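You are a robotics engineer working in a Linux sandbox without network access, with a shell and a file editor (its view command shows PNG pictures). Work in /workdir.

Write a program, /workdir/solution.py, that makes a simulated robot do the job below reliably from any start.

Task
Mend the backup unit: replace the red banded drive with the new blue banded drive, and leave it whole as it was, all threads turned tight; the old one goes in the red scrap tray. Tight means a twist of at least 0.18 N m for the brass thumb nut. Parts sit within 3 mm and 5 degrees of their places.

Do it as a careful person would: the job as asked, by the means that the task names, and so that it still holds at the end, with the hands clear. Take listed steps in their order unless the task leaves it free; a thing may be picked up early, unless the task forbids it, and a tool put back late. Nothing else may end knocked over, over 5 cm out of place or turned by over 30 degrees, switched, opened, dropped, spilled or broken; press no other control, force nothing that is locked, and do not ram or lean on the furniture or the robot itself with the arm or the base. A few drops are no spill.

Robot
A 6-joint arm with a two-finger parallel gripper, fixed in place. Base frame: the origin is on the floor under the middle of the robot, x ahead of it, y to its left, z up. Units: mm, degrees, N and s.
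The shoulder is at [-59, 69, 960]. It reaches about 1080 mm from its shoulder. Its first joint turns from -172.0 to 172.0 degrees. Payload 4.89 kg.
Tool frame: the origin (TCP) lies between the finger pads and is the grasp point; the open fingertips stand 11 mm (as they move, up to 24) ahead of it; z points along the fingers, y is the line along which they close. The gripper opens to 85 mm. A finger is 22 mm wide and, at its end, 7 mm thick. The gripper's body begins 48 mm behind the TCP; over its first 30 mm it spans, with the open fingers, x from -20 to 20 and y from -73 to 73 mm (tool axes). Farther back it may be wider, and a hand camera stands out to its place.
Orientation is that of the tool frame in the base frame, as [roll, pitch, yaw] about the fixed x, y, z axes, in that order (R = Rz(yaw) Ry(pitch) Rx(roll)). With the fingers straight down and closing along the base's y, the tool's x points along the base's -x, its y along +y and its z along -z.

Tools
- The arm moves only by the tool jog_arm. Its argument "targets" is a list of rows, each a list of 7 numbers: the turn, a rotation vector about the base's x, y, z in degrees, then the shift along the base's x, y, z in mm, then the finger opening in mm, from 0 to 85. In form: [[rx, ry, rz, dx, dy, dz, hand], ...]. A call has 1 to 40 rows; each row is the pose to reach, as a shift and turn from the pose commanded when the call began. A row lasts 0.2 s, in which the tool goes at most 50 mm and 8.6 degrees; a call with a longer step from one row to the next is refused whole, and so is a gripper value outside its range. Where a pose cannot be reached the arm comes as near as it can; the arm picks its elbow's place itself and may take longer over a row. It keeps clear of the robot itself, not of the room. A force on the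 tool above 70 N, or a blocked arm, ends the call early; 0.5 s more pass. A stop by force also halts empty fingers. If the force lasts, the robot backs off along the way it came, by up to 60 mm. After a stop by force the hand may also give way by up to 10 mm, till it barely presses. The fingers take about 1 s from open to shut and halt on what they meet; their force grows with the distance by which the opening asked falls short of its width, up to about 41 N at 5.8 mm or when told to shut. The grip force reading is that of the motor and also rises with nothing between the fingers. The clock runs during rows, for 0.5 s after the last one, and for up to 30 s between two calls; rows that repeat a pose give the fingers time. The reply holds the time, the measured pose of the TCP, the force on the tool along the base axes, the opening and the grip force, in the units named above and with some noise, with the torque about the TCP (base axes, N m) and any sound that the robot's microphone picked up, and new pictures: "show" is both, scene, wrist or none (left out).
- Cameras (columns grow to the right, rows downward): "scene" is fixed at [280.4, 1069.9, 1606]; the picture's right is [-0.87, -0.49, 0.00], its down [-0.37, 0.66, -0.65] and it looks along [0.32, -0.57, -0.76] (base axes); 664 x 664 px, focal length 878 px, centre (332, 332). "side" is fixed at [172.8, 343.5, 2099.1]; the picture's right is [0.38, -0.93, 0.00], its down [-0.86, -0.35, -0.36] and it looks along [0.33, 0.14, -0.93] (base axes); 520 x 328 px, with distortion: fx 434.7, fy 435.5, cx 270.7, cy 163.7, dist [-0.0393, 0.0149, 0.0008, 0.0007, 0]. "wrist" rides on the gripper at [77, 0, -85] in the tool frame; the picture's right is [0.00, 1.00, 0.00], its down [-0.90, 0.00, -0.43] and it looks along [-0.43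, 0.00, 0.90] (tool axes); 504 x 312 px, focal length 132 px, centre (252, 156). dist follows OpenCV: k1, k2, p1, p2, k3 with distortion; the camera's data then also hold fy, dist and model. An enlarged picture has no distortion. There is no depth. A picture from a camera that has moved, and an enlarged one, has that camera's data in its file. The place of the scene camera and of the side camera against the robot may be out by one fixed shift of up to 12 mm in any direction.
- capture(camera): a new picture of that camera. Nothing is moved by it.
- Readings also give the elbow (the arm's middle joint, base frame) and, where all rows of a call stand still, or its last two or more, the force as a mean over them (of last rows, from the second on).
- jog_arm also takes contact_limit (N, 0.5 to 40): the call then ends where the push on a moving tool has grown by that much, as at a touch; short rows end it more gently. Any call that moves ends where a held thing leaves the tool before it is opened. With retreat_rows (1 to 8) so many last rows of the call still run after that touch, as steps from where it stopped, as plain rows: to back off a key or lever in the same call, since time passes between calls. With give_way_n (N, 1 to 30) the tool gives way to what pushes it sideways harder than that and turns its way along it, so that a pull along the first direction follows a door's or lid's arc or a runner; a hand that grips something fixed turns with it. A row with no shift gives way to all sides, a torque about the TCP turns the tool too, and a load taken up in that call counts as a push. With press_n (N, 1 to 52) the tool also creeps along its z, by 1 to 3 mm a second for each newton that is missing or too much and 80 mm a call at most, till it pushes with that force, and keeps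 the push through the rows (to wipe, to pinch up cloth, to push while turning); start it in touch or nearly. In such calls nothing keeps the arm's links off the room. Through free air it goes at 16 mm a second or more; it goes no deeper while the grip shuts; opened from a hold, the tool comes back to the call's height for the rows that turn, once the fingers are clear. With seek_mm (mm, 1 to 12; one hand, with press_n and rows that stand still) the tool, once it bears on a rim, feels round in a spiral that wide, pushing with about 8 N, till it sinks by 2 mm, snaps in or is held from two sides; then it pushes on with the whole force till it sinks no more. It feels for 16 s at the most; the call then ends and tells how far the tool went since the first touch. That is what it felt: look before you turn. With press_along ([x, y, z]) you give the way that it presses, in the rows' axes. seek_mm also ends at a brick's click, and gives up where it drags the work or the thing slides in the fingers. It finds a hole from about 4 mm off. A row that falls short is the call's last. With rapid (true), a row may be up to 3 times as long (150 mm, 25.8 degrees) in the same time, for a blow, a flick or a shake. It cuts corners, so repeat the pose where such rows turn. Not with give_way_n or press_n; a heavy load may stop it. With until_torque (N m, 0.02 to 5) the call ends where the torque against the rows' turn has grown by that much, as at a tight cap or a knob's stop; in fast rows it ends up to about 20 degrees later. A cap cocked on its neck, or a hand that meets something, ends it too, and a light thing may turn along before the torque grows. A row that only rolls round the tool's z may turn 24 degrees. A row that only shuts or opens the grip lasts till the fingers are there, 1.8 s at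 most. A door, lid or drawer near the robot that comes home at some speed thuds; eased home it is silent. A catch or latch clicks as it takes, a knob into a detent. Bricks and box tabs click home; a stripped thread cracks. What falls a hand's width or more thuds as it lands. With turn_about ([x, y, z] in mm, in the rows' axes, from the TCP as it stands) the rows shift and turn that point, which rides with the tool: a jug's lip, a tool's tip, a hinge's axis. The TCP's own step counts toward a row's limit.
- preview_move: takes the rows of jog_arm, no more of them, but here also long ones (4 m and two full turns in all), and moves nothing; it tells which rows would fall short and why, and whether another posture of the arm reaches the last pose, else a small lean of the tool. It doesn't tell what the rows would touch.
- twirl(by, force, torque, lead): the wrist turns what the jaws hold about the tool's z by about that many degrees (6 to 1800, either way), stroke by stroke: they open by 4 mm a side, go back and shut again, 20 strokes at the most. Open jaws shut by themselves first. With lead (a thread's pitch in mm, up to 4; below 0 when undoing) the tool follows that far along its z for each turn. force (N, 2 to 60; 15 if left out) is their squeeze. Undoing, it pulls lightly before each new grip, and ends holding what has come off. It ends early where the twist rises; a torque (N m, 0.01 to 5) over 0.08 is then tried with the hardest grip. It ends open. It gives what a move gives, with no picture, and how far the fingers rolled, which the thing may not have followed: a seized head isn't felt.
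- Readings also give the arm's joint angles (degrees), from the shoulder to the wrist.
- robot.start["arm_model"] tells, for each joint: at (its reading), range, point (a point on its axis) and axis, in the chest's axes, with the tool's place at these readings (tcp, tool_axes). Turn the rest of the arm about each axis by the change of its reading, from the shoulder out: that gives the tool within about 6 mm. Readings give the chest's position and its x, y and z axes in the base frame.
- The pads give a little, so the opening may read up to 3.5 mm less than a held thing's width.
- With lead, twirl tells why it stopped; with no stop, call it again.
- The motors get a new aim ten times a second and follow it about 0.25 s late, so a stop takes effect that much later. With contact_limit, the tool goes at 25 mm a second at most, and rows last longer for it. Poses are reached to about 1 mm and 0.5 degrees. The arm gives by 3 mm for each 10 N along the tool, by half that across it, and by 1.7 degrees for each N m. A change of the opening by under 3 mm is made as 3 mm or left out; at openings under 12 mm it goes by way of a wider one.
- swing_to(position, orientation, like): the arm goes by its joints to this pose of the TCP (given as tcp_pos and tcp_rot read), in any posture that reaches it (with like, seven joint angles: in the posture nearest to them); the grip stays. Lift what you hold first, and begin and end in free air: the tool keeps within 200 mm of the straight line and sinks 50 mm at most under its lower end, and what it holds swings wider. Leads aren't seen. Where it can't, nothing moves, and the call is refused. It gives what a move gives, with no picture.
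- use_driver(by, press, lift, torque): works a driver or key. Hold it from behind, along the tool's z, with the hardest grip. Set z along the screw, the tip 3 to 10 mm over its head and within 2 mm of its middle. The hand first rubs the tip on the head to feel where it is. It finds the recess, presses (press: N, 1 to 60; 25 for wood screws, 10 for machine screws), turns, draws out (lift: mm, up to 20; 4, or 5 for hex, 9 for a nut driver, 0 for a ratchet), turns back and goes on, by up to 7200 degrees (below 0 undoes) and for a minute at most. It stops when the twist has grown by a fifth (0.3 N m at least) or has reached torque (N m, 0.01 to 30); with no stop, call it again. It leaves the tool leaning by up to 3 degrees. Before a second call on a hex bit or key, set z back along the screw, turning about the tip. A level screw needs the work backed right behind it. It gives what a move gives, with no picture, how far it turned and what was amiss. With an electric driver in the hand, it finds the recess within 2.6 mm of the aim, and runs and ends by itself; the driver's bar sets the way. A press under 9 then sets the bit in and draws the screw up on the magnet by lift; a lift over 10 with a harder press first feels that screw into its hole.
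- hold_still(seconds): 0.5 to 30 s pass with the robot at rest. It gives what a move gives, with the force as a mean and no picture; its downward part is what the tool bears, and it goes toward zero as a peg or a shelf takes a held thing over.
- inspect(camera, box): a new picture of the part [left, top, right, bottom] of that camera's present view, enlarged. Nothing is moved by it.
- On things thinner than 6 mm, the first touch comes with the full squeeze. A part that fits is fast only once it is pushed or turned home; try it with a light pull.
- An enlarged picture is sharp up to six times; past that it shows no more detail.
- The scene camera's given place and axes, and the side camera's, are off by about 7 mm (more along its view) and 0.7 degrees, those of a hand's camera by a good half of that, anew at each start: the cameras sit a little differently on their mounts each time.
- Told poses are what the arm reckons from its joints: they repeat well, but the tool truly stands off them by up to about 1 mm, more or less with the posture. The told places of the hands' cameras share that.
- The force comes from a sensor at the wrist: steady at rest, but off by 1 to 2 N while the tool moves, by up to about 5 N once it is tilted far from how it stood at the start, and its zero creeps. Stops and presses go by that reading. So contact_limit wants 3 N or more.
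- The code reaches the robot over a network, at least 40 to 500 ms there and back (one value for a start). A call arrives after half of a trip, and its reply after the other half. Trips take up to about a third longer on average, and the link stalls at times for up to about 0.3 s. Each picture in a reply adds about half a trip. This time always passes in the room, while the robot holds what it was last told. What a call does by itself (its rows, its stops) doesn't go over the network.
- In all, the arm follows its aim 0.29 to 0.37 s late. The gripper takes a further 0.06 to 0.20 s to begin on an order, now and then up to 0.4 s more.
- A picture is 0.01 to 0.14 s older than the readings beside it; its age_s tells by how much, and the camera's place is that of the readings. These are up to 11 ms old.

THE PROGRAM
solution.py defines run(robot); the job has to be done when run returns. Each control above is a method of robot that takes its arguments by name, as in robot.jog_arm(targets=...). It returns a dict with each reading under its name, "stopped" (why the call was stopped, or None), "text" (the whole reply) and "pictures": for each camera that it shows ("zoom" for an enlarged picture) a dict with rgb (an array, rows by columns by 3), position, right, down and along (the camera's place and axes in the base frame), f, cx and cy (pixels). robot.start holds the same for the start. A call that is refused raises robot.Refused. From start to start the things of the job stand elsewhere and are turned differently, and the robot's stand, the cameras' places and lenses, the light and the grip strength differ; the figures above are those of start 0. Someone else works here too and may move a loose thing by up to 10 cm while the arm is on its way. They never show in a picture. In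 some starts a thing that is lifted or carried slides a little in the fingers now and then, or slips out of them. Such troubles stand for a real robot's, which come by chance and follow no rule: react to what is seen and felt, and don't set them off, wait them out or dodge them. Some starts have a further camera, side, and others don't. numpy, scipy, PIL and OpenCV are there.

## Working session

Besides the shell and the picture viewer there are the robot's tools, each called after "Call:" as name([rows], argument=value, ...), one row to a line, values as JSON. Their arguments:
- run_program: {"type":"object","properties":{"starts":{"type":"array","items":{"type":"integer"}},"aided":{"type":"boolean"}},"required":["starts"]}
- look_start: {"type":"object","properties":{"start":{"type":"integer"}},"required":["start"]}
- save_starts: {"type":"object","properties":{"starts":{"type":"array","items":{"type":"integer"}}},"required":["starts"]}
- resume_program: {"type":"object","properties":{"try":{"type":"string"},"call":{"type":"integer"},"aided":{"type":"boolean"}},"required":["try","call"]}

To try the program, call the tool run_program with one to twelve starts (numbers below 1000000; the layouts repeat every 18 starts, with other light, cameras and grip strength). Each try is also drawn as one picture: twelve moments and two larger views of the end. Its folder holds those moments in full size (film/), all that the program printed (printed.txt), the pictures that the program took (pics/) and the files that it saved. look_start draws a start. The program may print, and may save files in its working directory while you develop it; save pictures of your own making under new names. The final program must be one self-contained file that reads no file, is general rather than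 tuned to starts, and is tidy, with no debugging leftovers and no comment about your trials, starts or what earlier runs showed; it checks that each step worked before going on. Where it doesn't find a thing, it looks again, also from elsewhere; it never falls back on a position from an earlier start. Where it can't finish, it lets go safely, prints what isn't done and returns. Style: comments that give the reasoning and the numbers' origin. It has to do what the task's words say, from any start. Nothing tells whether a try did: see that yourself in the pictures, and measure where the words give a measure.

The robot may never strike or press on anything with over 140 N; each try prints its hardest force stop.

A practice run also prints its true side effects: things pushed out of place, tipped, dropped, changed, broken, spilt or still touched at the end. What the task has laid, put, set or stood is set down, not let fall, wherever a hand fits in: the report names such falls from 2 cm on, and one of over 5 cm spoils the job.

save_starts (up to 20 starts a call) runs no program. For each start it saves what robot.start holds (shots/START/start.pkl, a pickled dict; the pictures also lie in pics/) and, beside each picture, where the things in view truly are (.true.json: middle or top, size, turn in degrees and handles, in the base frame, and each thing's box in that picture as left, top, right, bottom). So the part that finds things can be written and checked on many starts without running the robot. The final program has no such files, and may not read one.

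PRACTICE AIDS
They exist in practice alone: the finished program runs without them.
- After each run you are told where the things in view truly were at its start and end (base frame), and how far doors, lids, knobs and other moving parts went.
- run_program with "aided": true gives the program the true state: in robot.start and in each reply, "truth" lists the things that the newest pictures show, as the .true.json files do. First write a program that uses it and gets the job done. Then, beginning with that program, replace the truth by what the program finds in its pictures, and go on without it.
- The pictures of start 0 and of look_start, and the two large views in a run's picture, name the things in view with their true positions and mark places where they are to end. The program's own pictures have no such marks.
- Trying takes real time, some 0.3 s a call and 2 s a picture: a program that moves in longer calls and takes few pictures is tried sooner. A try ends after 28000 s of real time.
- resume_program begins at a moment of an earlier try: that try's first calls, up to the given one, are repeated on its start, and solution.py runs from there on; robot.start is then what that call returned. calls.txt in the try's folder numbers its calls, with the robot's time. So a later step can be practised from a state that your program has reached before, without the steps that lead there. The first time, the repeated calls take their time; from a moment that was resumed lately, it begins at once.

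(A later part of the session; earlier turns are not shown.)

View /workdir/dev/m0.png

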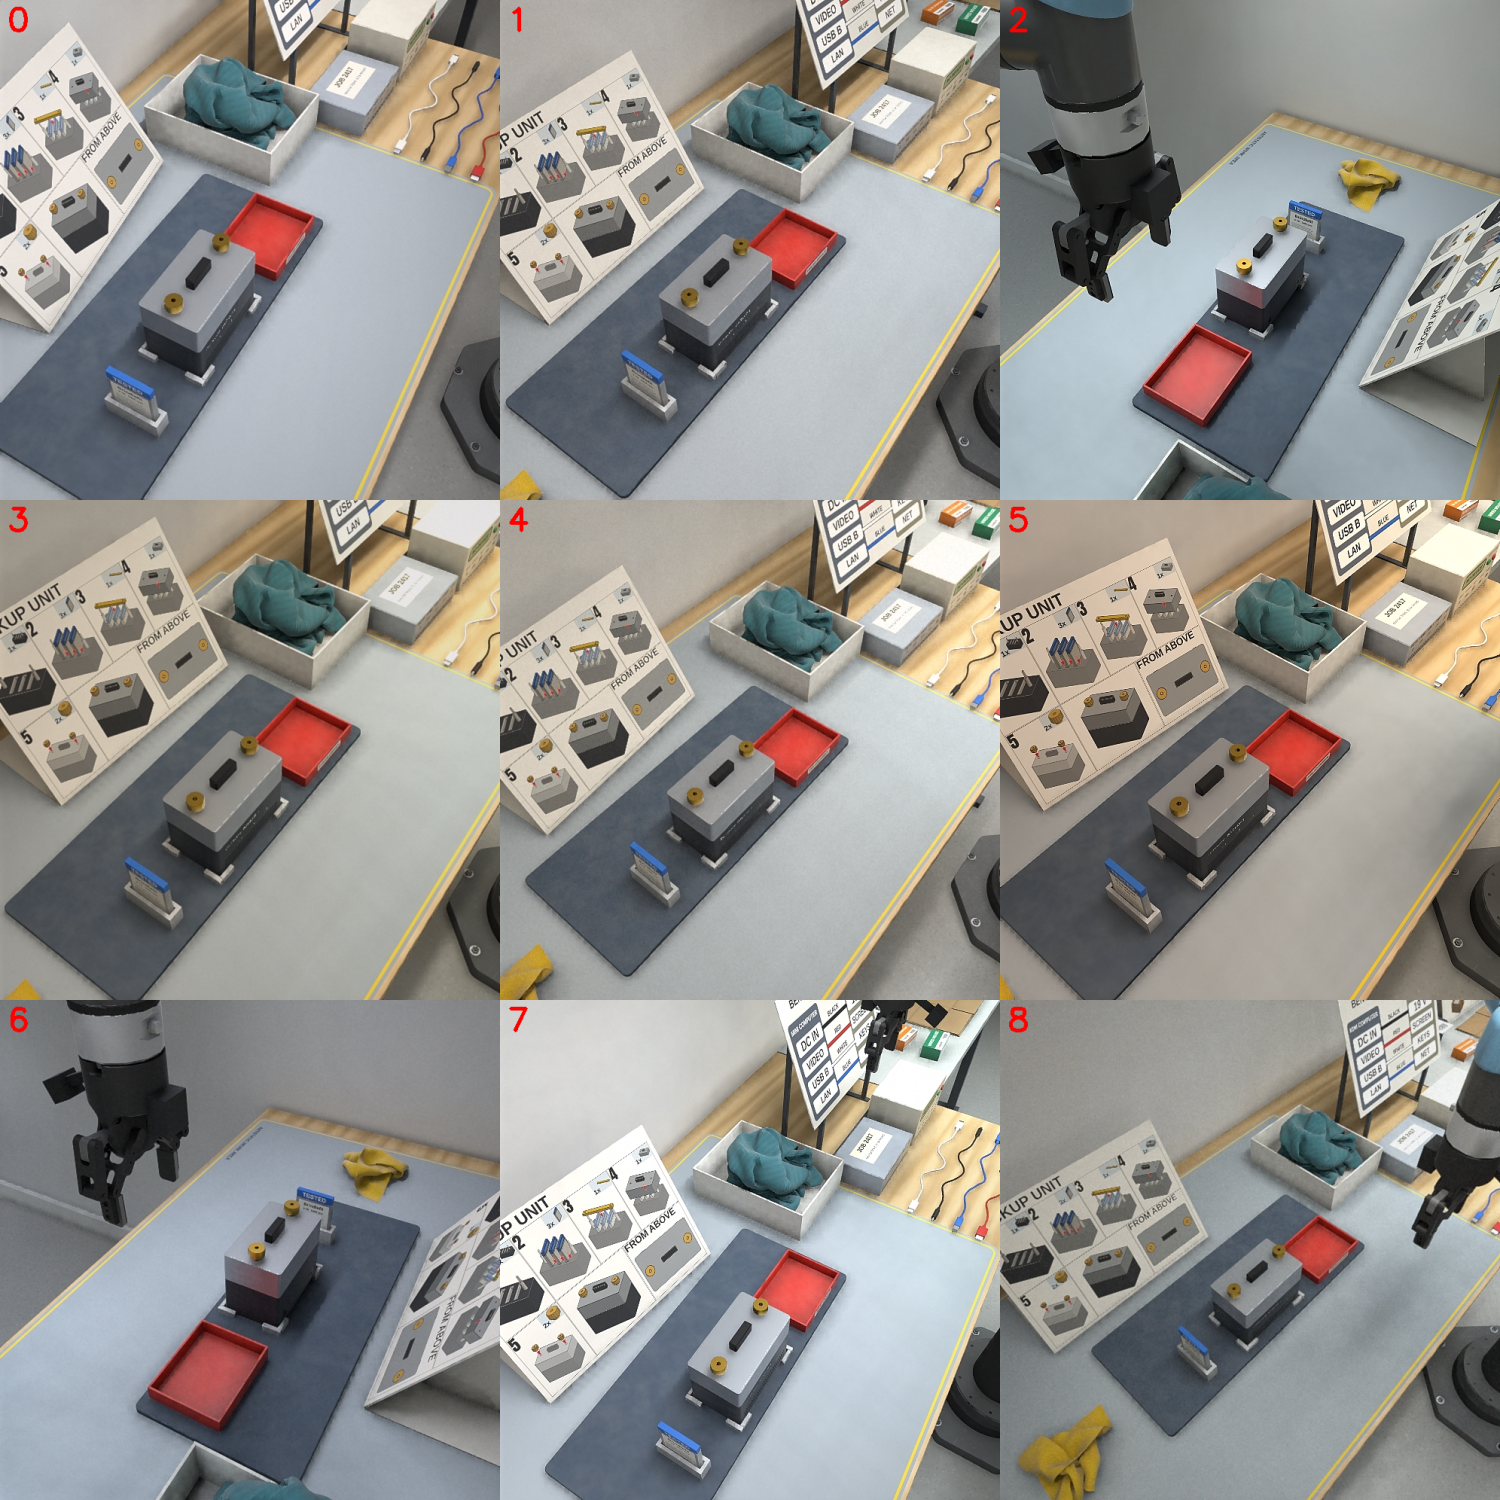

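View /workdir/dev/m1.png

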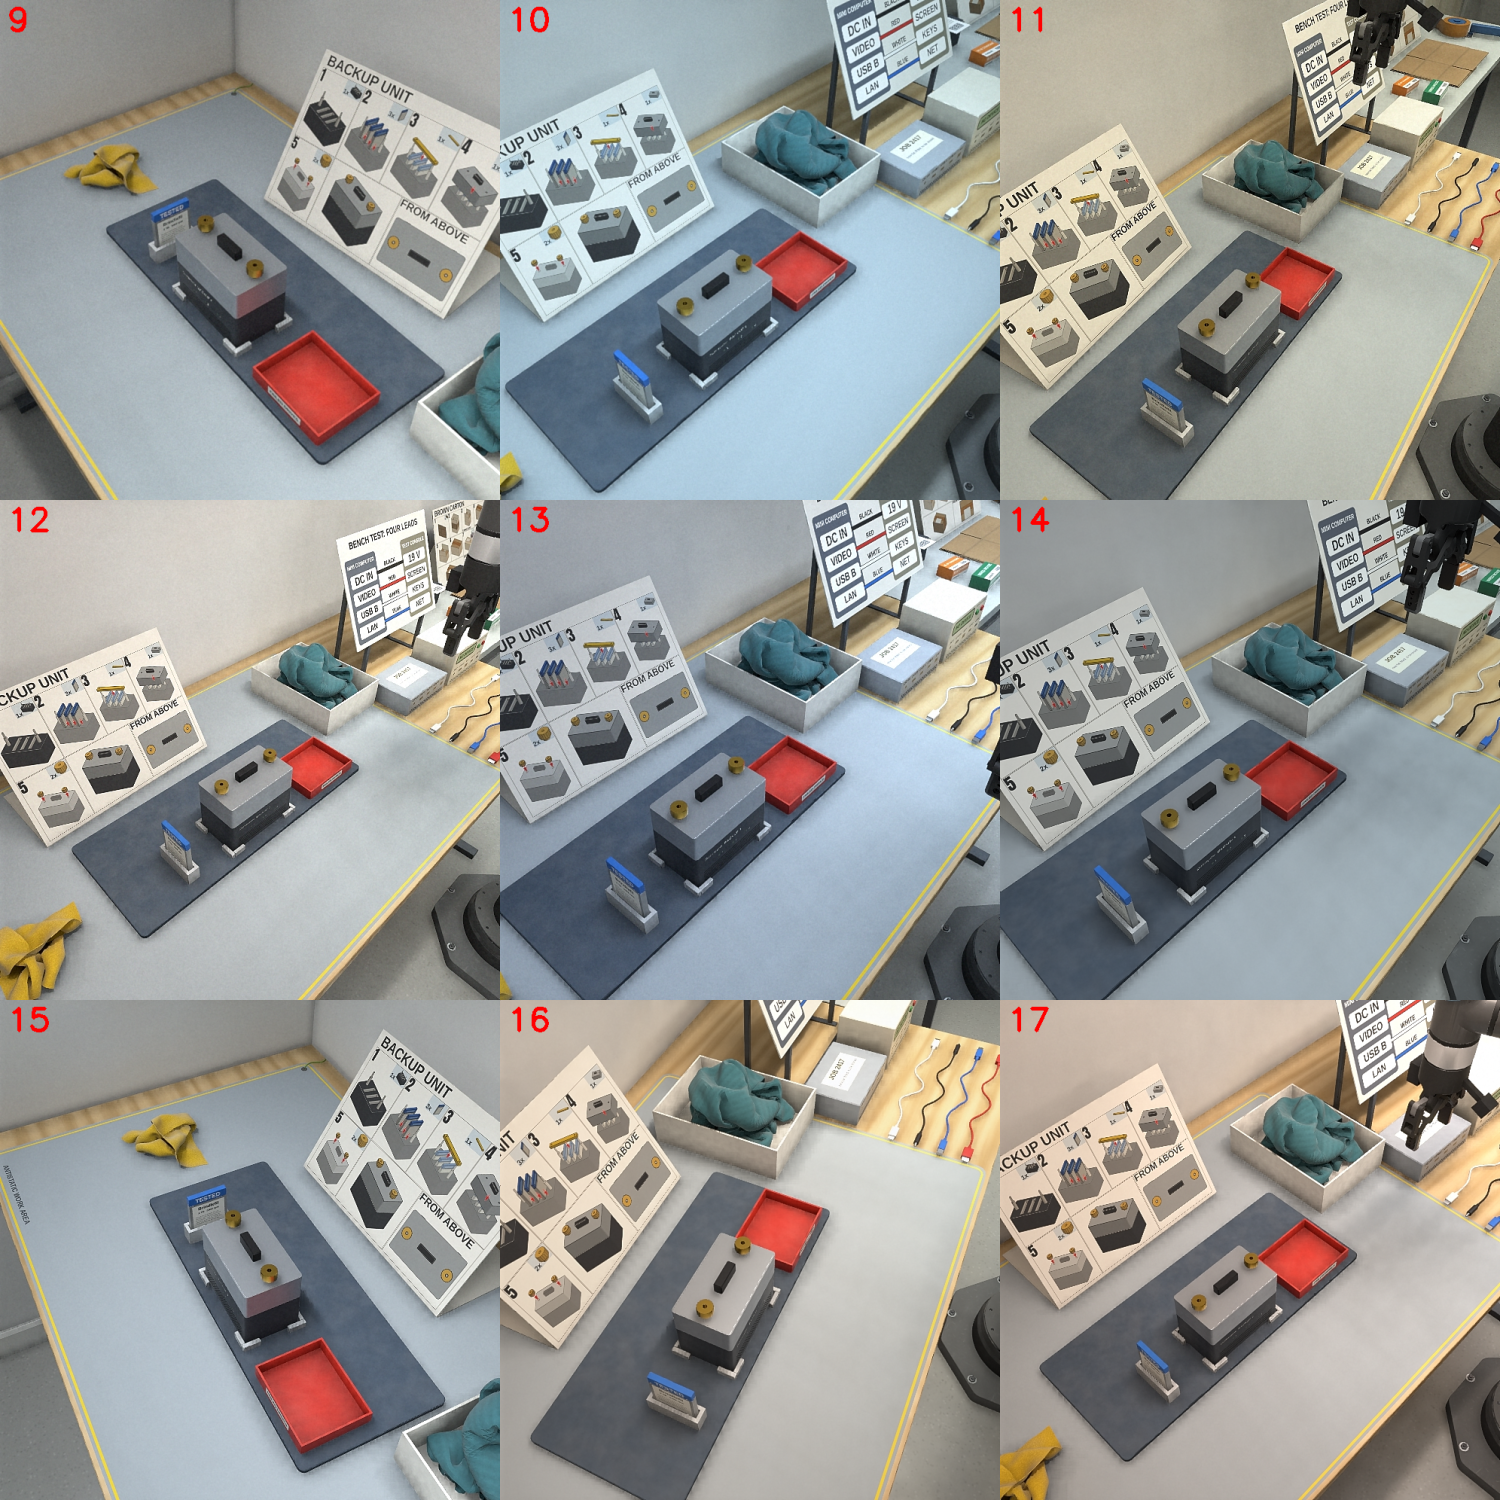

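View /workdir/dev/ms.png

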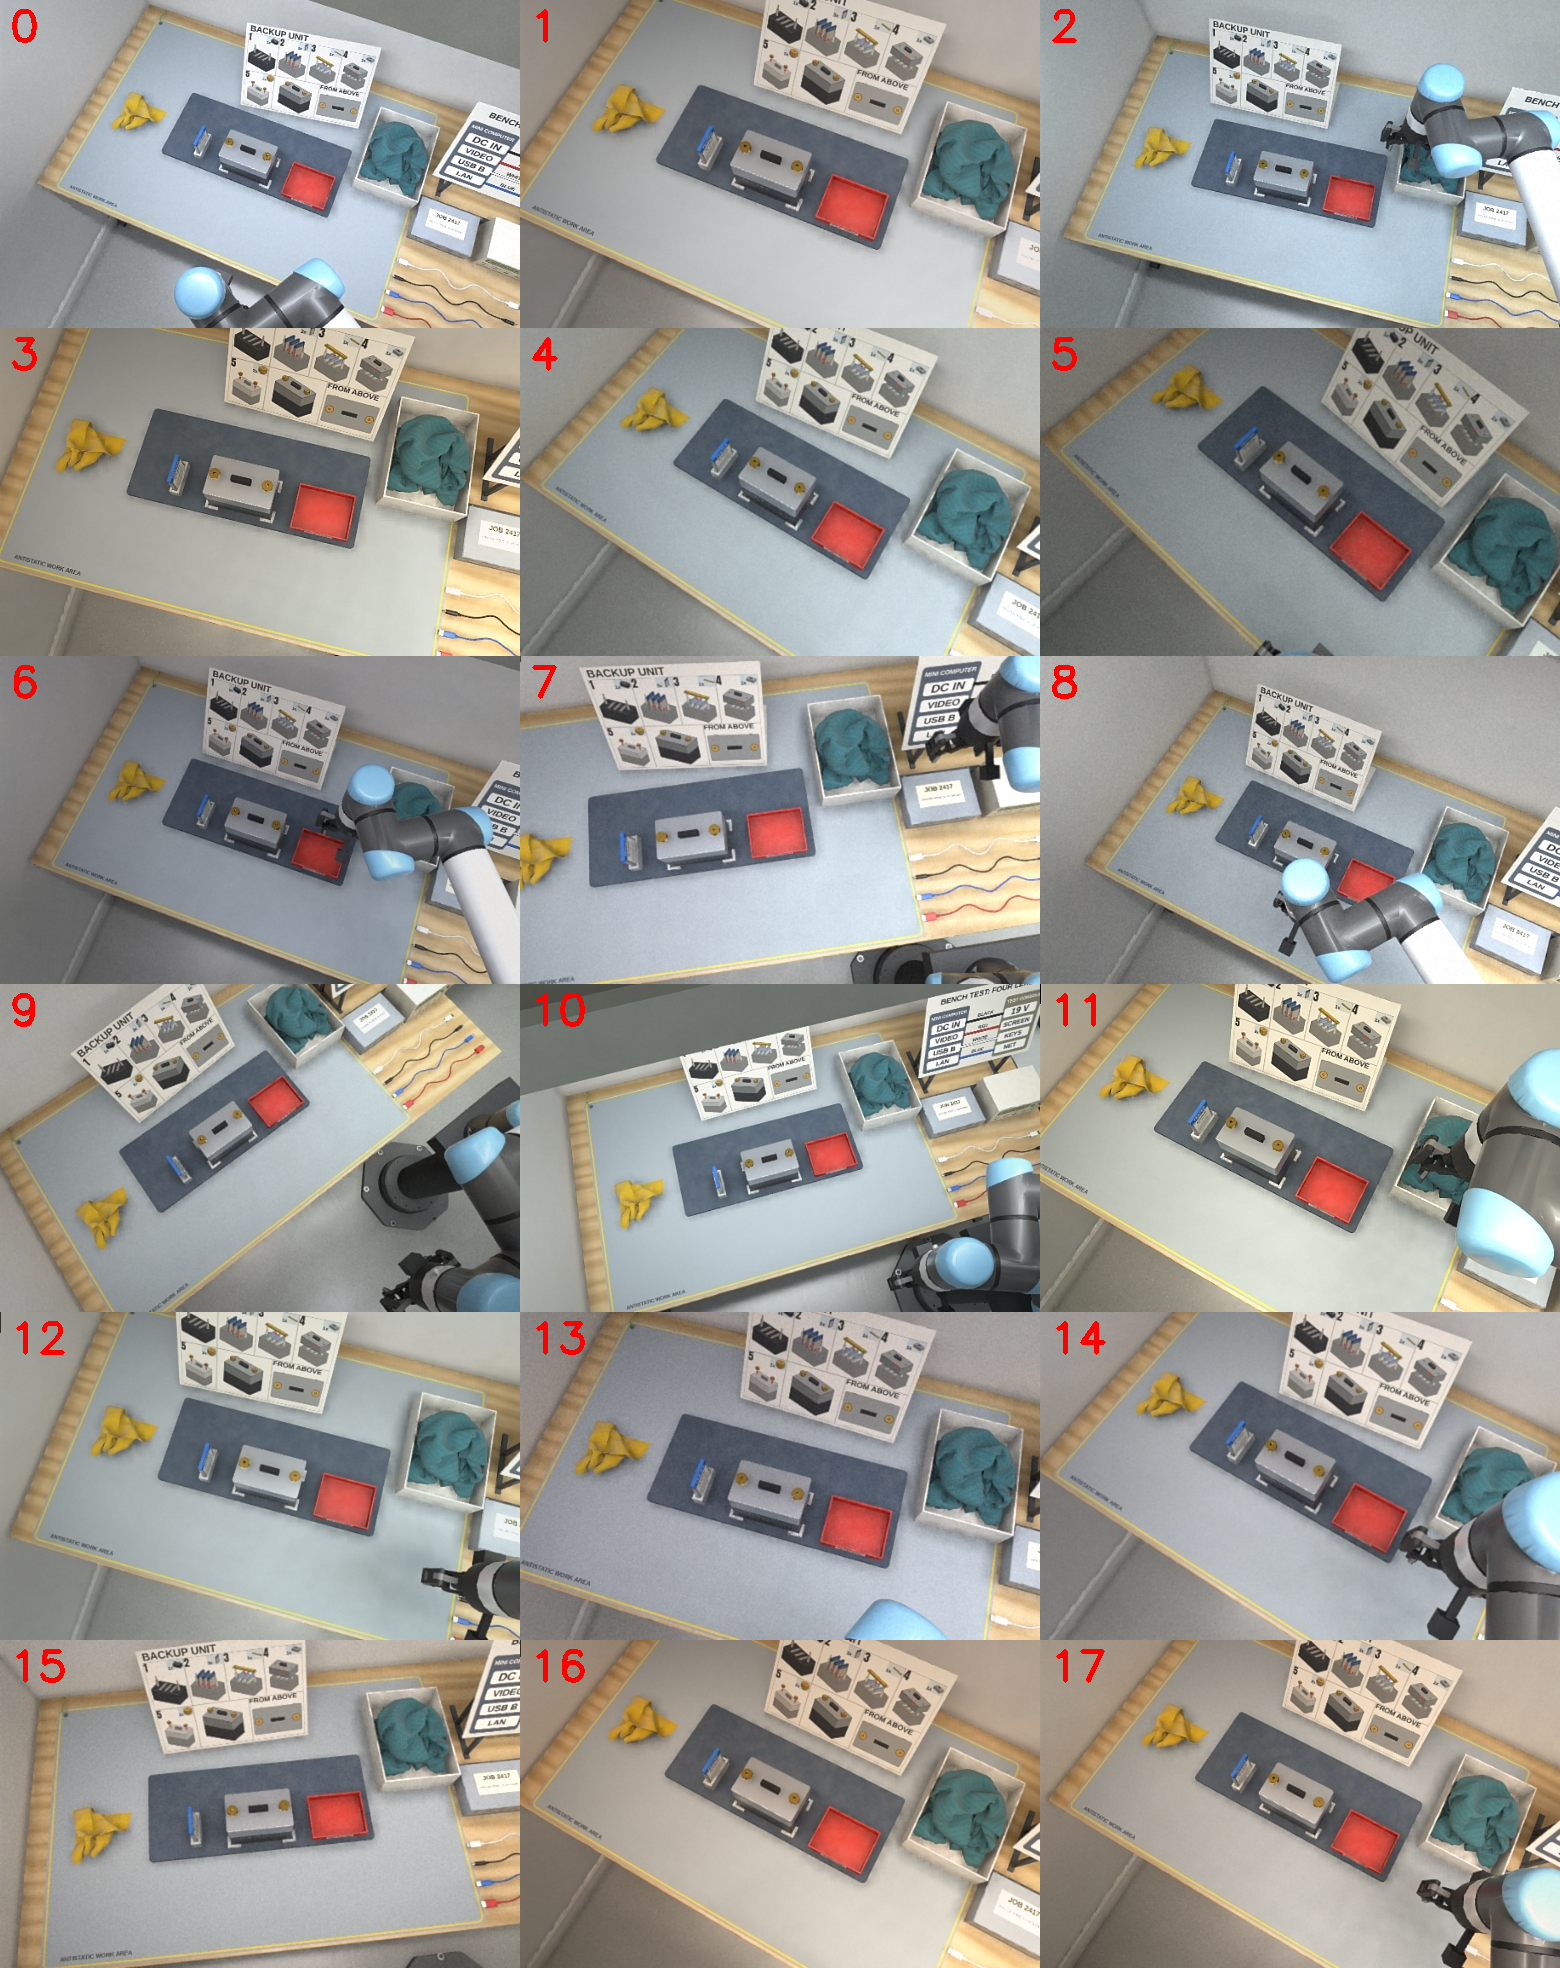

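```bash
cd /workdir; cat > dev/base.py <<'EOF'
import numpy as np, cv2, json, pickle
from scipy.spatial.transform import Rotation as Rot

def rmat(rpy): return Rot.from_euler('xyz', rpy, degrees=True).as_matrix()
DOWN = rmat([180,0,180])
def down(yaw): return Rot.from_euler('z', yaw, degrees=True).as_matrix() @ DOWN

class Arm:
    def __init__(s, robot):
        s.r = robot; s.last = robot.start
        s.p = np.array(robot.start['tcp_pos'], float); s.R = rmat(robot.start['tcp_rot']); s.g = min(85., robot.start['grip_width'])
    def go(s, p=None, R=None, g=None, step=45., rstep=8., hold=0, **kw):
        p = s.p if p is None else np.array(p, float); R = s.R if R is None else R; g = s.g if g is None else g
        rv = Rot.from_matrix(R @ s.R.T).as_rotvec(degrees=True); d = p - s.p
        n = int(max(1, np.ceil(np.linalg.norm(d)/step), np.ceil(np.linalg.norm(rv)/rstep)))
        rows = [[*map(float, rv*k/n), *map(float, d*k/n), float(g)] for k in range(1, n+1)]
        rows += [rows[-1]]*hold
        o = s.r.jog_arm(targets=rows, **kw); s.last = o; s.g = g
        if o['stopped']:
            s.p = np.array(o['tcp_pos'], float); s.R = rmat(o['tcp_rot'])
        else:
            s.p, s.R = p, R
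        return o
def brief(o, tag=''):
    print(tag, {k:v for k,v in o.items() if k not in ('pictures','text','truth','chest position','chest axes','elbow','arm_model')})
def savepic(name, pic):
    cv2.imwrite(name+'.png', pic['rgb'][:,:,::-1])
EOF
cat dev/base.py > solution.py; cat >> solution.py <<'EOF'
def run(robot):
    a = Arm(robot)
    print(robot.start['truth'])
    T = {t['name']:t for t in robot.start['truth']}
    c = np.array(T['silver unit lid']['centre'])
    for b in ([400,60,530,190],[480,110,610,240],[540,170,664,294],[350,160,480,290],[430,200,560,330],[150,240,400,490]):
        o = robot.inspect(camera='scene', box=b)
        print(o['text']); print({k:(v if k!='rgb' else v.shape) for k,v in o['pictures']['zoom'].items()})
    o = a.go([c[0]-60, c[1], 1050], show='both'); print(o['text']); brief(o)
    o = robot.inspect(camera='wrist', box=[152,56,352,256]); print(o['text']); print({k:(v if k!='rgb' else v.shape) for k,v in o['pictures']['zoom'].items()})
    o = a.go([c[0], c[1], 960], show='both'); print(o['text']); brief(o)
    o = robot.inspect(camera='wrist', box=[152,56,352,256])
    print(o['truth'])
    o = a.go([c[0]-130, c[1], 930], show='both'); print(o['text']); brief(o)
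    o = robot.inspect(camera='wrist', box=[152,100,352,300])
EOF
```

```text
(no output)
```

Call:
run_program(starts=[9], aided=true)

```text
start 9: the program ran to its end; ended at 13 s after 12 calls; force stops 0; side effects: none; picture: runs/002_start9/film.png
truly, at the start (base frame, mm): silver unit lid middle [565.0, 654.0, 859.0], turned -90.0 degrees; blue banded drive middle [565.0, 824.0, 800.0], turned -90.0 degrees; brass thumb nut middle [565.0, 716.0, 883.0], turned -90.0 degrees; brass thumb nut middle [565.0, 592.0, 883.0], turned -90.0 degrees; red scrap tray top [565.0, 449.0, 754.0], turned 90.0 degrees
truly, at the end (base frame, mm): silver unit lid middle [565.0, 654.0, 859.0], turned -90.0 degrees; blue banded drive middle [565.0, 824.0, 800.0], turned -90.0 degrees; brass thumb nut middle [565.0, 716.0, 883.0], turned -90.0 degrees; brass thumb nut middle [565.0, 592.0, 883.0], turned -90.0 degrees; red scrap tray top [565.0, 449.0, 754.0], turned 90.0 degrees; backup unit middle [565.0, 654.0, 817.0], turned -90.0 degrees; repair parts board middle [620.0, 654.0, 760.0], turned -90.0 degrees; red scrap tray middle [565.0, 449.0, 763.0], turned -90.0 degrees
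3.1]
joints allow a turn about the tool's z of: [130.0, -210.0]
chest position: [0.1, 0.1, 960.1]
chest axes: [[1.0, -0.0001, 0.0], [0.0001, 1.0, 0.0], [0.0, 0.0, 1.0]]
 {'stopped': None, 't': 9.0, 'tcp_pos': [565.5, 654.2, 959.5], 'tcp_rot': [-179.9, -0.1, 180.0], 'ft_force': [0.0, -0.1, 0.3], 'ft_torque': [0.03, -0.03, 0.0], 'grip_width': 85.1, 'grip_force': 0.0, 'joint angles': [43.0, 50.0, 0.0, 44.6, 94.4, 89.9, 42.9], "joints allow a turn about the tool's z of": [130.0, -210.0]}
[{'name': 'silver unit lid', 'centre': [565.0, 654.0, 859.0], 'size': [160.0, 96.0, 68.0], 'yaw': -90.0, 'tilt': 0, 'foot_top_z': [825.0, 893.0]}, {'name': 'blue banded drive', 'centre': [565.0, 824.0, 800.0], 'size': [10.0, 70.0, 100.0], 'yaw': -90.0, 'tilt': 0, 'foot_top_z': [750.0, 850.0]}, {'name': 'brass thumb nut', 'centre': [565.0, 716.0, 883.0], 'size': [26.0, 26.0, 20.0], 'yaw': -90.0, 'tilt': 0, 'foot_top_z': [873.0, 893.0]}, {'name': 'brass thumb nut', 'centre': [565.0, 592.0, 883.0], 'size': [26.0, 26.0, 20.0], 'yaw': -90.0, 'tilt': 0, 'foot_top_z': [873.0, 893.0]}, {'name': 'red scrap tray', 'top': [565.0, 449.0, 754.0], 'size': [132.0, 104.0], 'yaw': 90.0}, {'name': 'backup unit', 'centre': [565.0, 654.0, 817.0], 'size': [160.0, 96.0, 135.0], 'yaw': -90.0, 'tilt': 0, 'foot_top_z': [750.0, 885.0]}, {'name': 'repair parts board', 'centre': [620.0, 654.0, 760.0], 'size': [600.0, 250.0, 40.0], 'yaw': -90.0, 'tilt': 0, 'foot_top_z': [740.0, 780.0]}, {'name': 'red scrap tray', 'centre': [565.0, 449.0, 763.0], 'size': [144.0, 116.0, 26.0], 'yaw': -90.0, 'tilt': 0, 'foot_top_z': [750.0, 776.0]}, {'name': 'backup unit leaflet', 'centre': [900.0, 648.0, 873.0], 'size': [420.0, 193.0, 265.0], 'yaw': -85.0, 'tilt': 0, 'foot_top_z': [740.0, 1005.0]}]
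t: 11.5
tcp_pos: [435.1, 653.5, 929.9]
tcp_rot: [180.0, 0.1, 180.0]
ft_force: [0.3, 0.3, 0.1]
ft_torque: [-0.02, 0.05, -0.01]
grip_width: 85.1
grip_force: 0.0
joint angles: [49.9, 39.0, 0.0, 68.5, 107.6, 90.1, 49.9]
elbow: [227.2, 209.1, 1289.9]
joints allow a turn about the tool's z of: [120.0, -220.0]
chest position: [-0.0, 0.1, 960.1]
chest axes: [[1.0, 0.0001, 0.0001], [-0.0001, 1.0, 0.0], [-0.0001, 0.0, 1.0]]
 {'stopped': None, 't': 11.5, 'tcp_pos': [435.1, 653.5, 929.9], 'tcp_rot': [180.0, 0.1, 180.0], 'ft_force': [0.3, 0.3, 0.1], 'ft_torque': [-0.02, 0.05, -0.01], 'grip_width': 85.1, 'grip_force': 0.0, 'joint angles': [49.9, 39.0, 0.0, 68.5, 107.6, 90.1, 49.9], "joints allow a turn about the tool's z of": [120.0, -220.0]}
```

```bash
cd /workdir; ls -R runs/002_start9; cut -c1-600 runs/002_start9/printed.txt | head -30; cat runs/002_start9/calls.txt | cut -c1-200
```

```text
runs/002_start9:
calls.txt
film
film.png
pics
printed.txt
solution.py

runs/002_start9/film:
00_0s.png
01_0s.png
02_7s.png
03_7s.png
04_7s.png
05_9s.png
06_9s.png
07_12s.png
08_12s.png
09_12s.png
10_13s.png
11_13s.png

runs/002_start9/pics:
000_scene.json
000_scene.png
000_side.json
000_side.png
000_wrist.json
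000_wrist.png
001_zoom.json
001_zoom.png
002_zoom.json
002_zoom.png
003_zoom.json
003_zoom.png
004_zoom.json
004_zoom.png
005_zoom.json
005_zoom.png
006_zoom.json
006_zoom.png
007_scene.json
007_scene.png
007_wrist.json
007_wrist.png
008_zoom.json
008_zoom.png
009_scene.json
009_scene.png
009_wrist.json
009_wrist.png
010_zoom.json
010_zoom.png
011_scene.json
011_scene.png
011_wrist.json
011_wrist.png
012_zoom.json
012_zoom.png
[{'name': 'silver unit lid', 'centre': [565.0, 654.0, 859.0], 'size': [160.0, 96.0, 68.0], 'yaw': -90.0, 'tilt': 0, 'foot_top_z': [825.0, 893.0]}, {'name': 'blue banded drive', 'centre': [565.0, 824.0, 800.0], 'size': [10.0, 70.0, 100.0], 'yaw': -90.0, 'tilt': 0, 'foot_top_z': [750.0, 850.0]}, {'name': 'brass thumb nut', 'centre': [565.0, 716.0, 883.0], 'size': [26.0, 26.0, 20.0], 'yaw': -90.0, 'tilt': 0, 'foot_top_z': [873.0, 893.0]}, {'name': 'brass thumb nut', 'centre': [565.0, 592.0, 883.0], 'size': [26.0, 26.0, 20.0], 'yaw': -90.0, 'tilt': 0, 'foot_top_z': [873.0, 893.0]}, {'name': 'red s
5.11 times; it has an f, cx and cy of its own
{'position': array([ 132. ,   40.5, 1569. ]), 'right': array([ 0.799 , -0.6013,  0.    ]), 'down': array([-0.4089, -0.5433, -0.7332]), 'along': array([ 0.4409,  0.5859, -0.68  ]), 'f': 4659.0, 'cx': -347.3, 'cy': 1389.3, 'age_s': 0.083, 'rgb': (664, 664, 3)}
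5.11 times; it has an f, cx and cy of its own
{'position': array([ 132. ,   40.5, 1569. ]), 'right': array([ 0.799 , -0.6013,  0.    ]), 'down': array([-0.4089, -0.5433, -0.7332]), 'along': array([ 0.4409,  0.5859, -0.68  ]), 'f': 4659.0, 'cx': -755.9, 'cy': 1133.9, 'age_s': 0.098, 'rgb': (664, 664, 3)}
5.35 times; it has an f, cx and cy of its own
{'position': array([ 132. ,   40.5, 1569. ]), 'right': array([ 0.799 , -0.6013,  0.    ]), 'down': array([-0.4089, -0.5433, -0.7332]), 'along': array([ 0.4409,  0.5859, -0.68  ]), 'f': 4884.5, 'cx': -1113.8, 'cy': 867.5, 'age_s': 0.092, 'rgb': (664, 664, 3)}
5.11 times; it has an f, cx and cy of its own
{'position': array([ 132. ,   40.5, 1569. ]), 'right': array([ 0.799 , -0.6013,  0.    ]), 'down': array([-0.4089, -0.5433, -0.7332]), 'along': array([ 0.4409,  0.5859, -0.68  ]), 'f': 4659.0, 'cx': -91.9, 'cy': 878.5, 'age_s': 0.086, 'rgb': (664, 664, 3)}
5.11 times; it has an f, cx and cy of its own
{'position': array([ 132. ,   40.5, 1569. ]), 'right': array([ 0.799 , -0.6013,  0.    ]), 'down': array([-0.4089, -0.5433, -0.7332]), 'along': array([ 0.4409,  0.5859, -0.68  ]), 'f': 4659.0, 'cx': -500.6, 'cy': 674.2, 'age_s': 0.051, 'rgb': (664, 664, 3)}
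2.66 times; it has an f, cx and cy of its own
{'position': array([ 132. ,   40.5, 1569. ]), 'right': array([ 0.799 , -0.6013,  0.    ]), 'down': array([-0.4089, -0.5433, -0.7332]), 'along': array([ 0.4409,  0.5859, -0.68  ]), 'f': 2422.7, 'cx': 483.4, 'cy': 244.4, 'age_s': 0.055, 'rgb': (664, 664, 3)}
t: 6.5
tcp_pos: [505.1, 653.2, 1049.6]
tcp_rot: [-179.9, -0.2, 180.0]
ft_force: [0.0, 0.2, -0.1]
ft_torque: [-0.04, -0.02, -0.02]
grip_width: 85.1
grip_force: 0.1
joint angles: [46.0, 42.7, 0.0, 44.4, 87.0, 89.9, 45.9]
elbow: [254.8, 212.0, 1272.0]
joints allow a turn about the tool's z of: [130.0, -220.0]
chest position: [0.2, 0.1, 960.1]
chest axes: [[1.0, -0.0001, -0.0001], [0.0001, 1.0, 0.0], [0.0001, 0.0, 1.0]]
 {'stopped': None, 't': 6.5, 'tcp_pos': [505.1, 653.2, 1049.6], 'tcp_rot': [-179.9, -0.2, 180.0], 'ft_force': [0.0, 0.2, -0.1], 'ft_torque': [-0.04, -0.02, -0.02], 'grip_width': 85.1, 'grip_force': 0.1, 'joint angles': [46.0, 42.7, 0.0, 44.4, 87.0, 89.9, 45.9], "joints allow a turn about the tool's z of": [130.0, -220.0]}
1.56 times; it has an f, cx and cy of its own
{'position': array([ 429.2,  653.8, 1132.9]), 'right': array([-0.0016,  1.    , -0.001 ]), 'down': array([0.9032, 0.0019, 0.4292]), 'along': array([ 4.292e-01, -1.000e-04, -9.032e-01]), 'f': 205.2, 'cx': 252.0, 'cy': 156.0, 'age_s': 0.047, 'rgb': (312, 504, 3)}
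t: 9.0
tcp_pos: [565.5, 654.2, 959.5]
1 0.2 s inspect
2 0.8 s inspect
3 1.3 s inspect
4 1.8 s inspect
5 2.3 s inspect
6 2.9 s inspect
7 6.5 s jog_arm
8 7.2 s inspect
9 9.0 s jog_arm
10 9.7 s inspect
11 11.5 s jog_arm
12 12.2 s inspect
```

```bash
cd /workdir; cat > dev/mont.py <<'EOF'
import sys, cv2, numpy as np
# usage: mont.py out cols scale files...
out, cols, sc = sys.argv[1], int(sys.argv[2]), float(sys.argv[3])
ims=[]
for f in sys.argv[4:]:
    a=cv2.imread(f)
    if sc!=1: a=cv2.resize(a,None,fx=sc,fy=sc,interpolation=cv2.INTER_CUBIC if sc>1 else cv2.INTER_AREA)
    cv2.putText(a,f.split('/')[-1][:-4],(4,14),0,0.5,(0,255,0),1)
    ims.append(a)
H=max(a.shape[0] for a in ims); W=max(a.shape[1] for a in ims)
rows=(len(ims)+cols-1)//cols
M=np.zeros((rows*H,cols*W,3),np.uint8)
for i,a in enumerate(ims): M[i//cols*H:i//cols*H+a.shape[0], i%cols*W:i%cols*W+a.shape[1]]=a
cv2.imwrite(out,M)
EOF
P=runs/002_start9/pics; python3 dev/mont.py dev/a.png 3 1 $P/00[1-6]_zoom.png; python3 dev/mont.py dev/b.png 2 1.5 $P/007_wrist.png $P/008_zoom.png $P/009_wrist.png $P/010_zoom.png $P/011_wrist.png $P/012_zoom.png
```

```text
(no output)
```

View /workdir/dev/a.png

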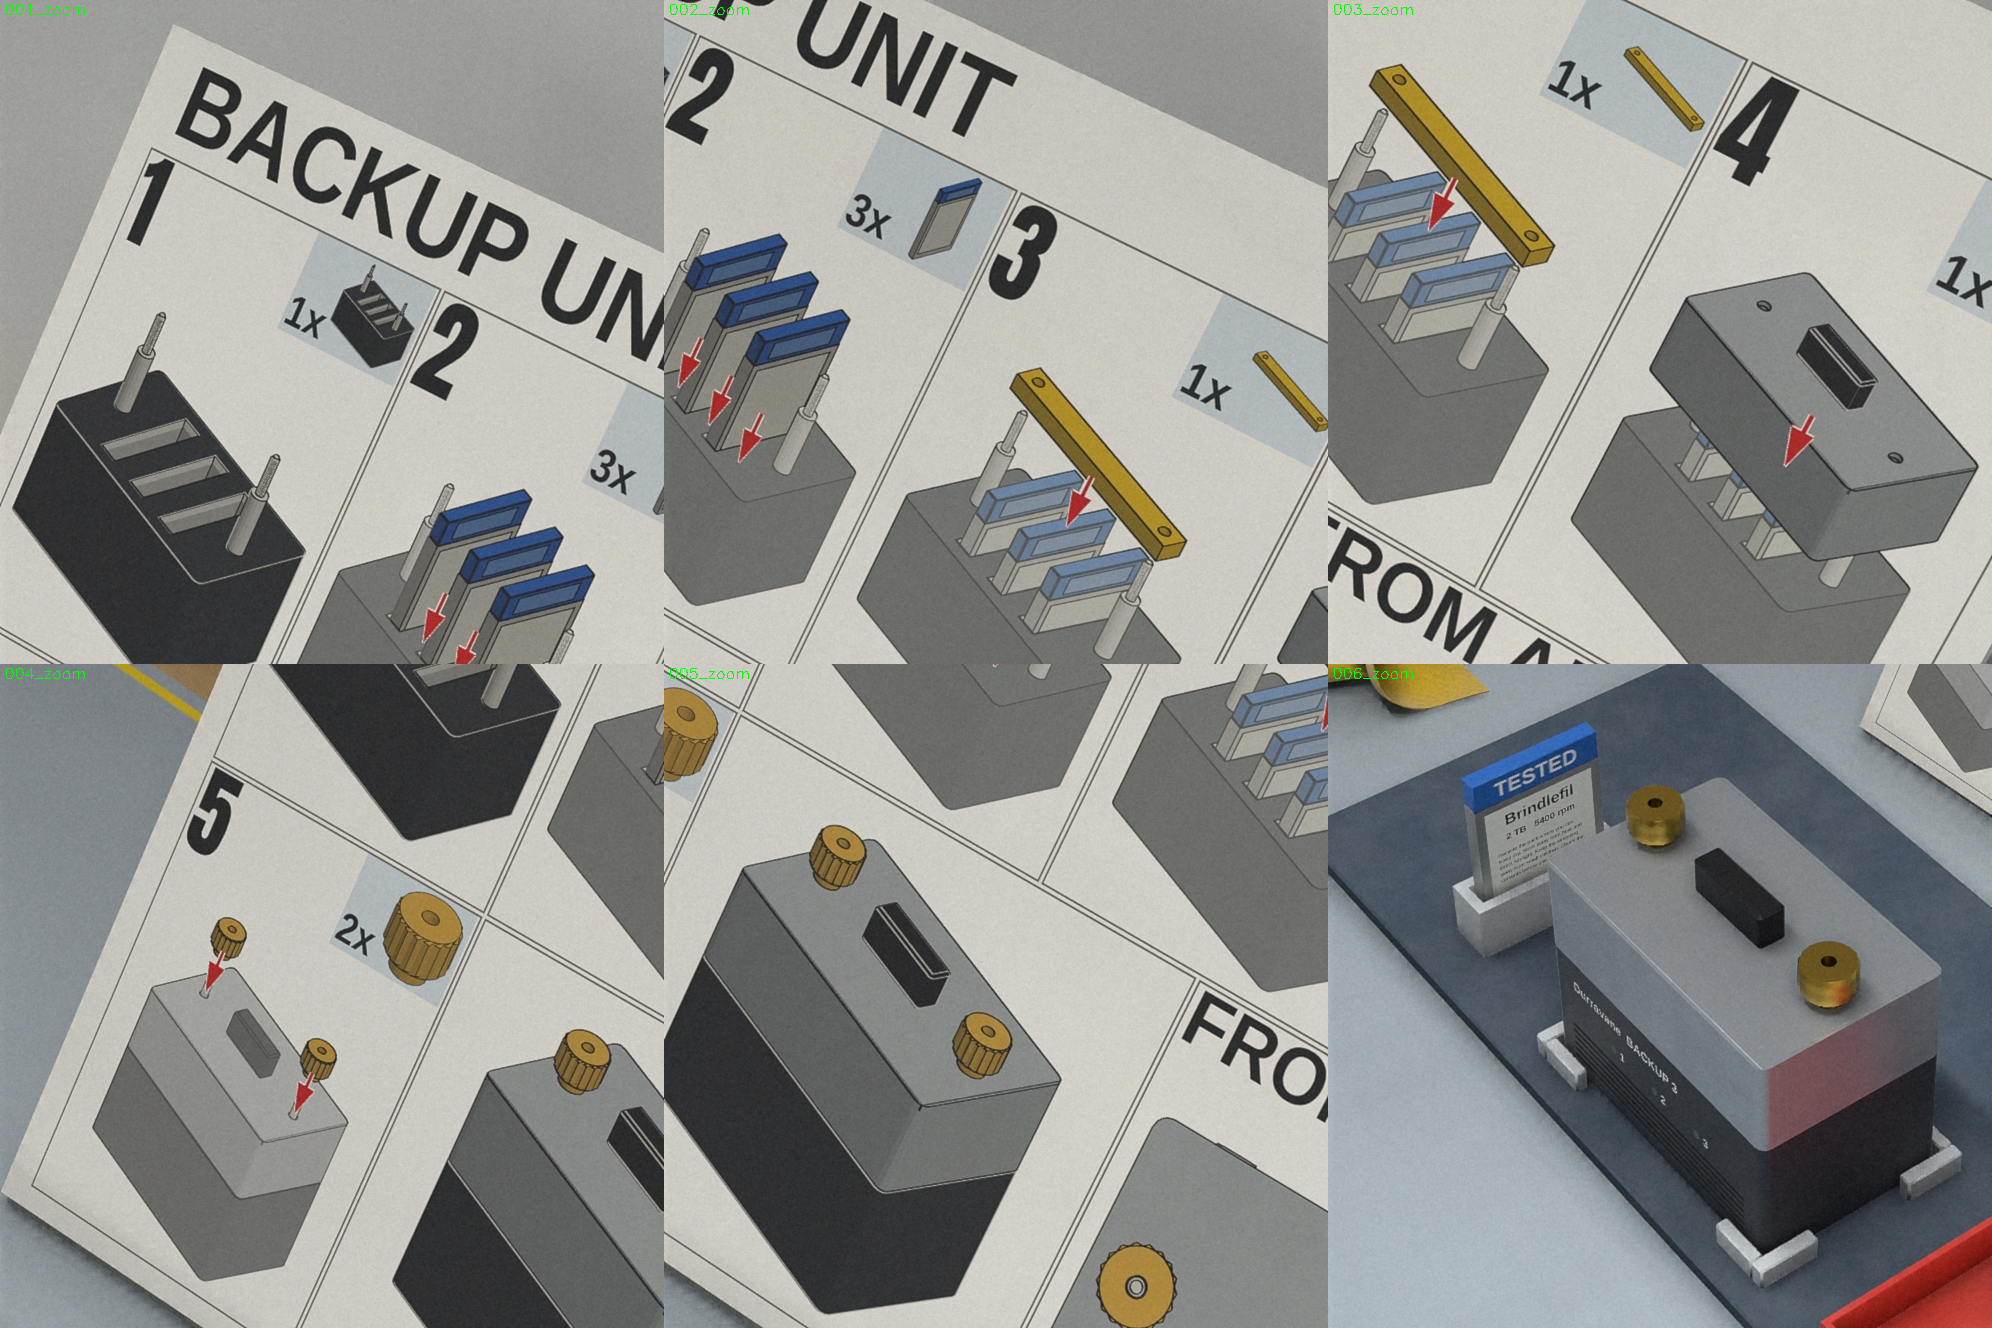

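View /workdir/dev/b.png

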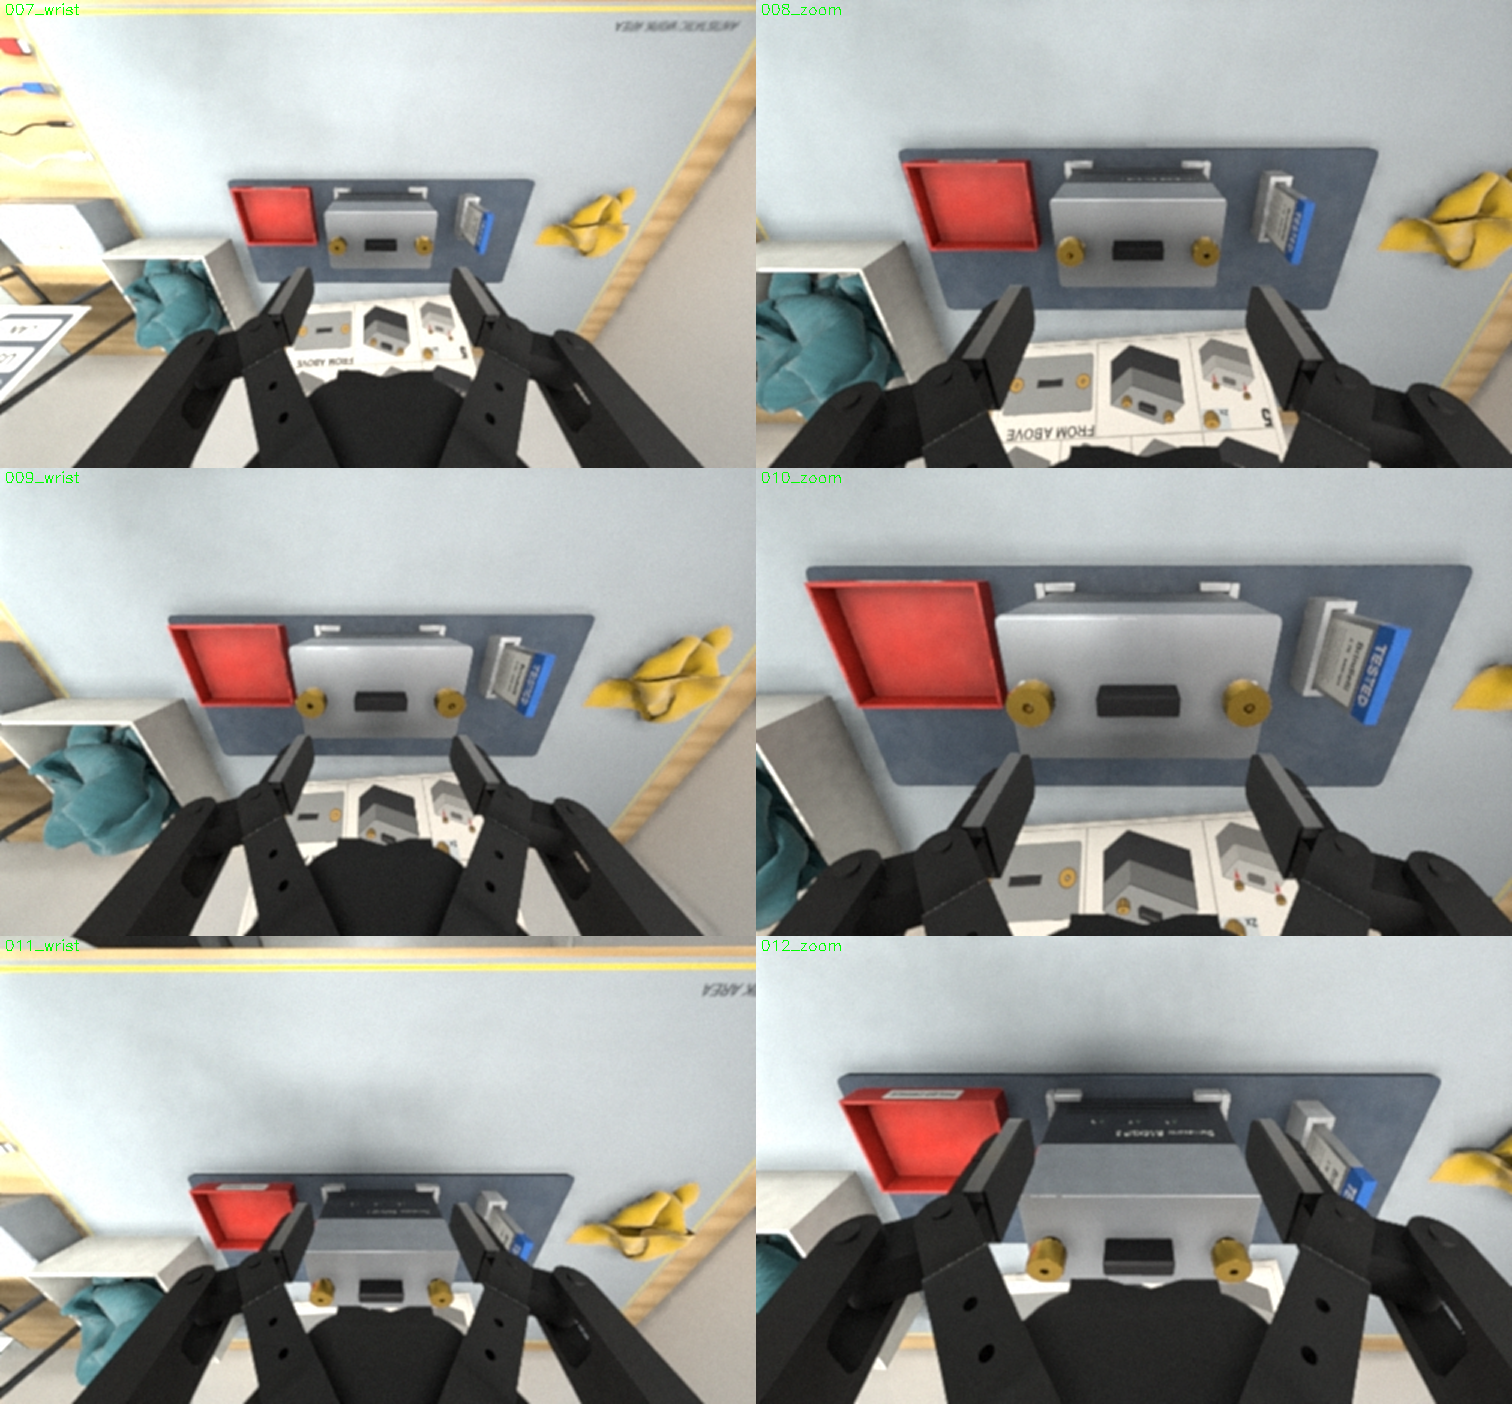

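```bash
cd /workdir; cat dev/base.py > solution.py; cat >> solution.py <<'EOF'
def tr(o, key=''):
    for t in o.get('truth', []):
        if key in t['name']: print('   ', t)
def sync(a, o):
    a.p = np.array(o['tcp_pos'], float); a.R = rmat(o['tcp_rot']); a.g = min(85, o['grip_width'])
def run(robot):
    a = Arm(robot)
    T = {t['name']:t for t in robot.start['truth']}
    c = np.array(T['silver unit lid']['centre'])
    a.go([c[0], c[1]-62, 1050], DOWN)
    o = a.go([c[0], c[1]-62, 940], g=44, show='wrist')
    o = robot.inspect(camera='wrist', box=[210,140,294,192]); print(o['text'])
    o = robot.inspect(camera='wrist', box=[168,110,336,214]); print(o['text'])
    o = a.go([c[0], c[1]-62, 899], show='both', step=10); brief(o)
    o = robot.twirl(by=-360, force=30, lead=-1.0); print(o['text'])
    o = robot.capture(camera='wrist'); tr(o, 'nut')
    o = robot.twirl(by=-1800, force=30, lead=-1.0); print(o['text'])
    o = robot.capture(camera='wrist'); tr(o, 'nut')
    o = robot.inspect(camera='scene', box=[280,290,400,410])
EOF
```

```text
(no output)
```

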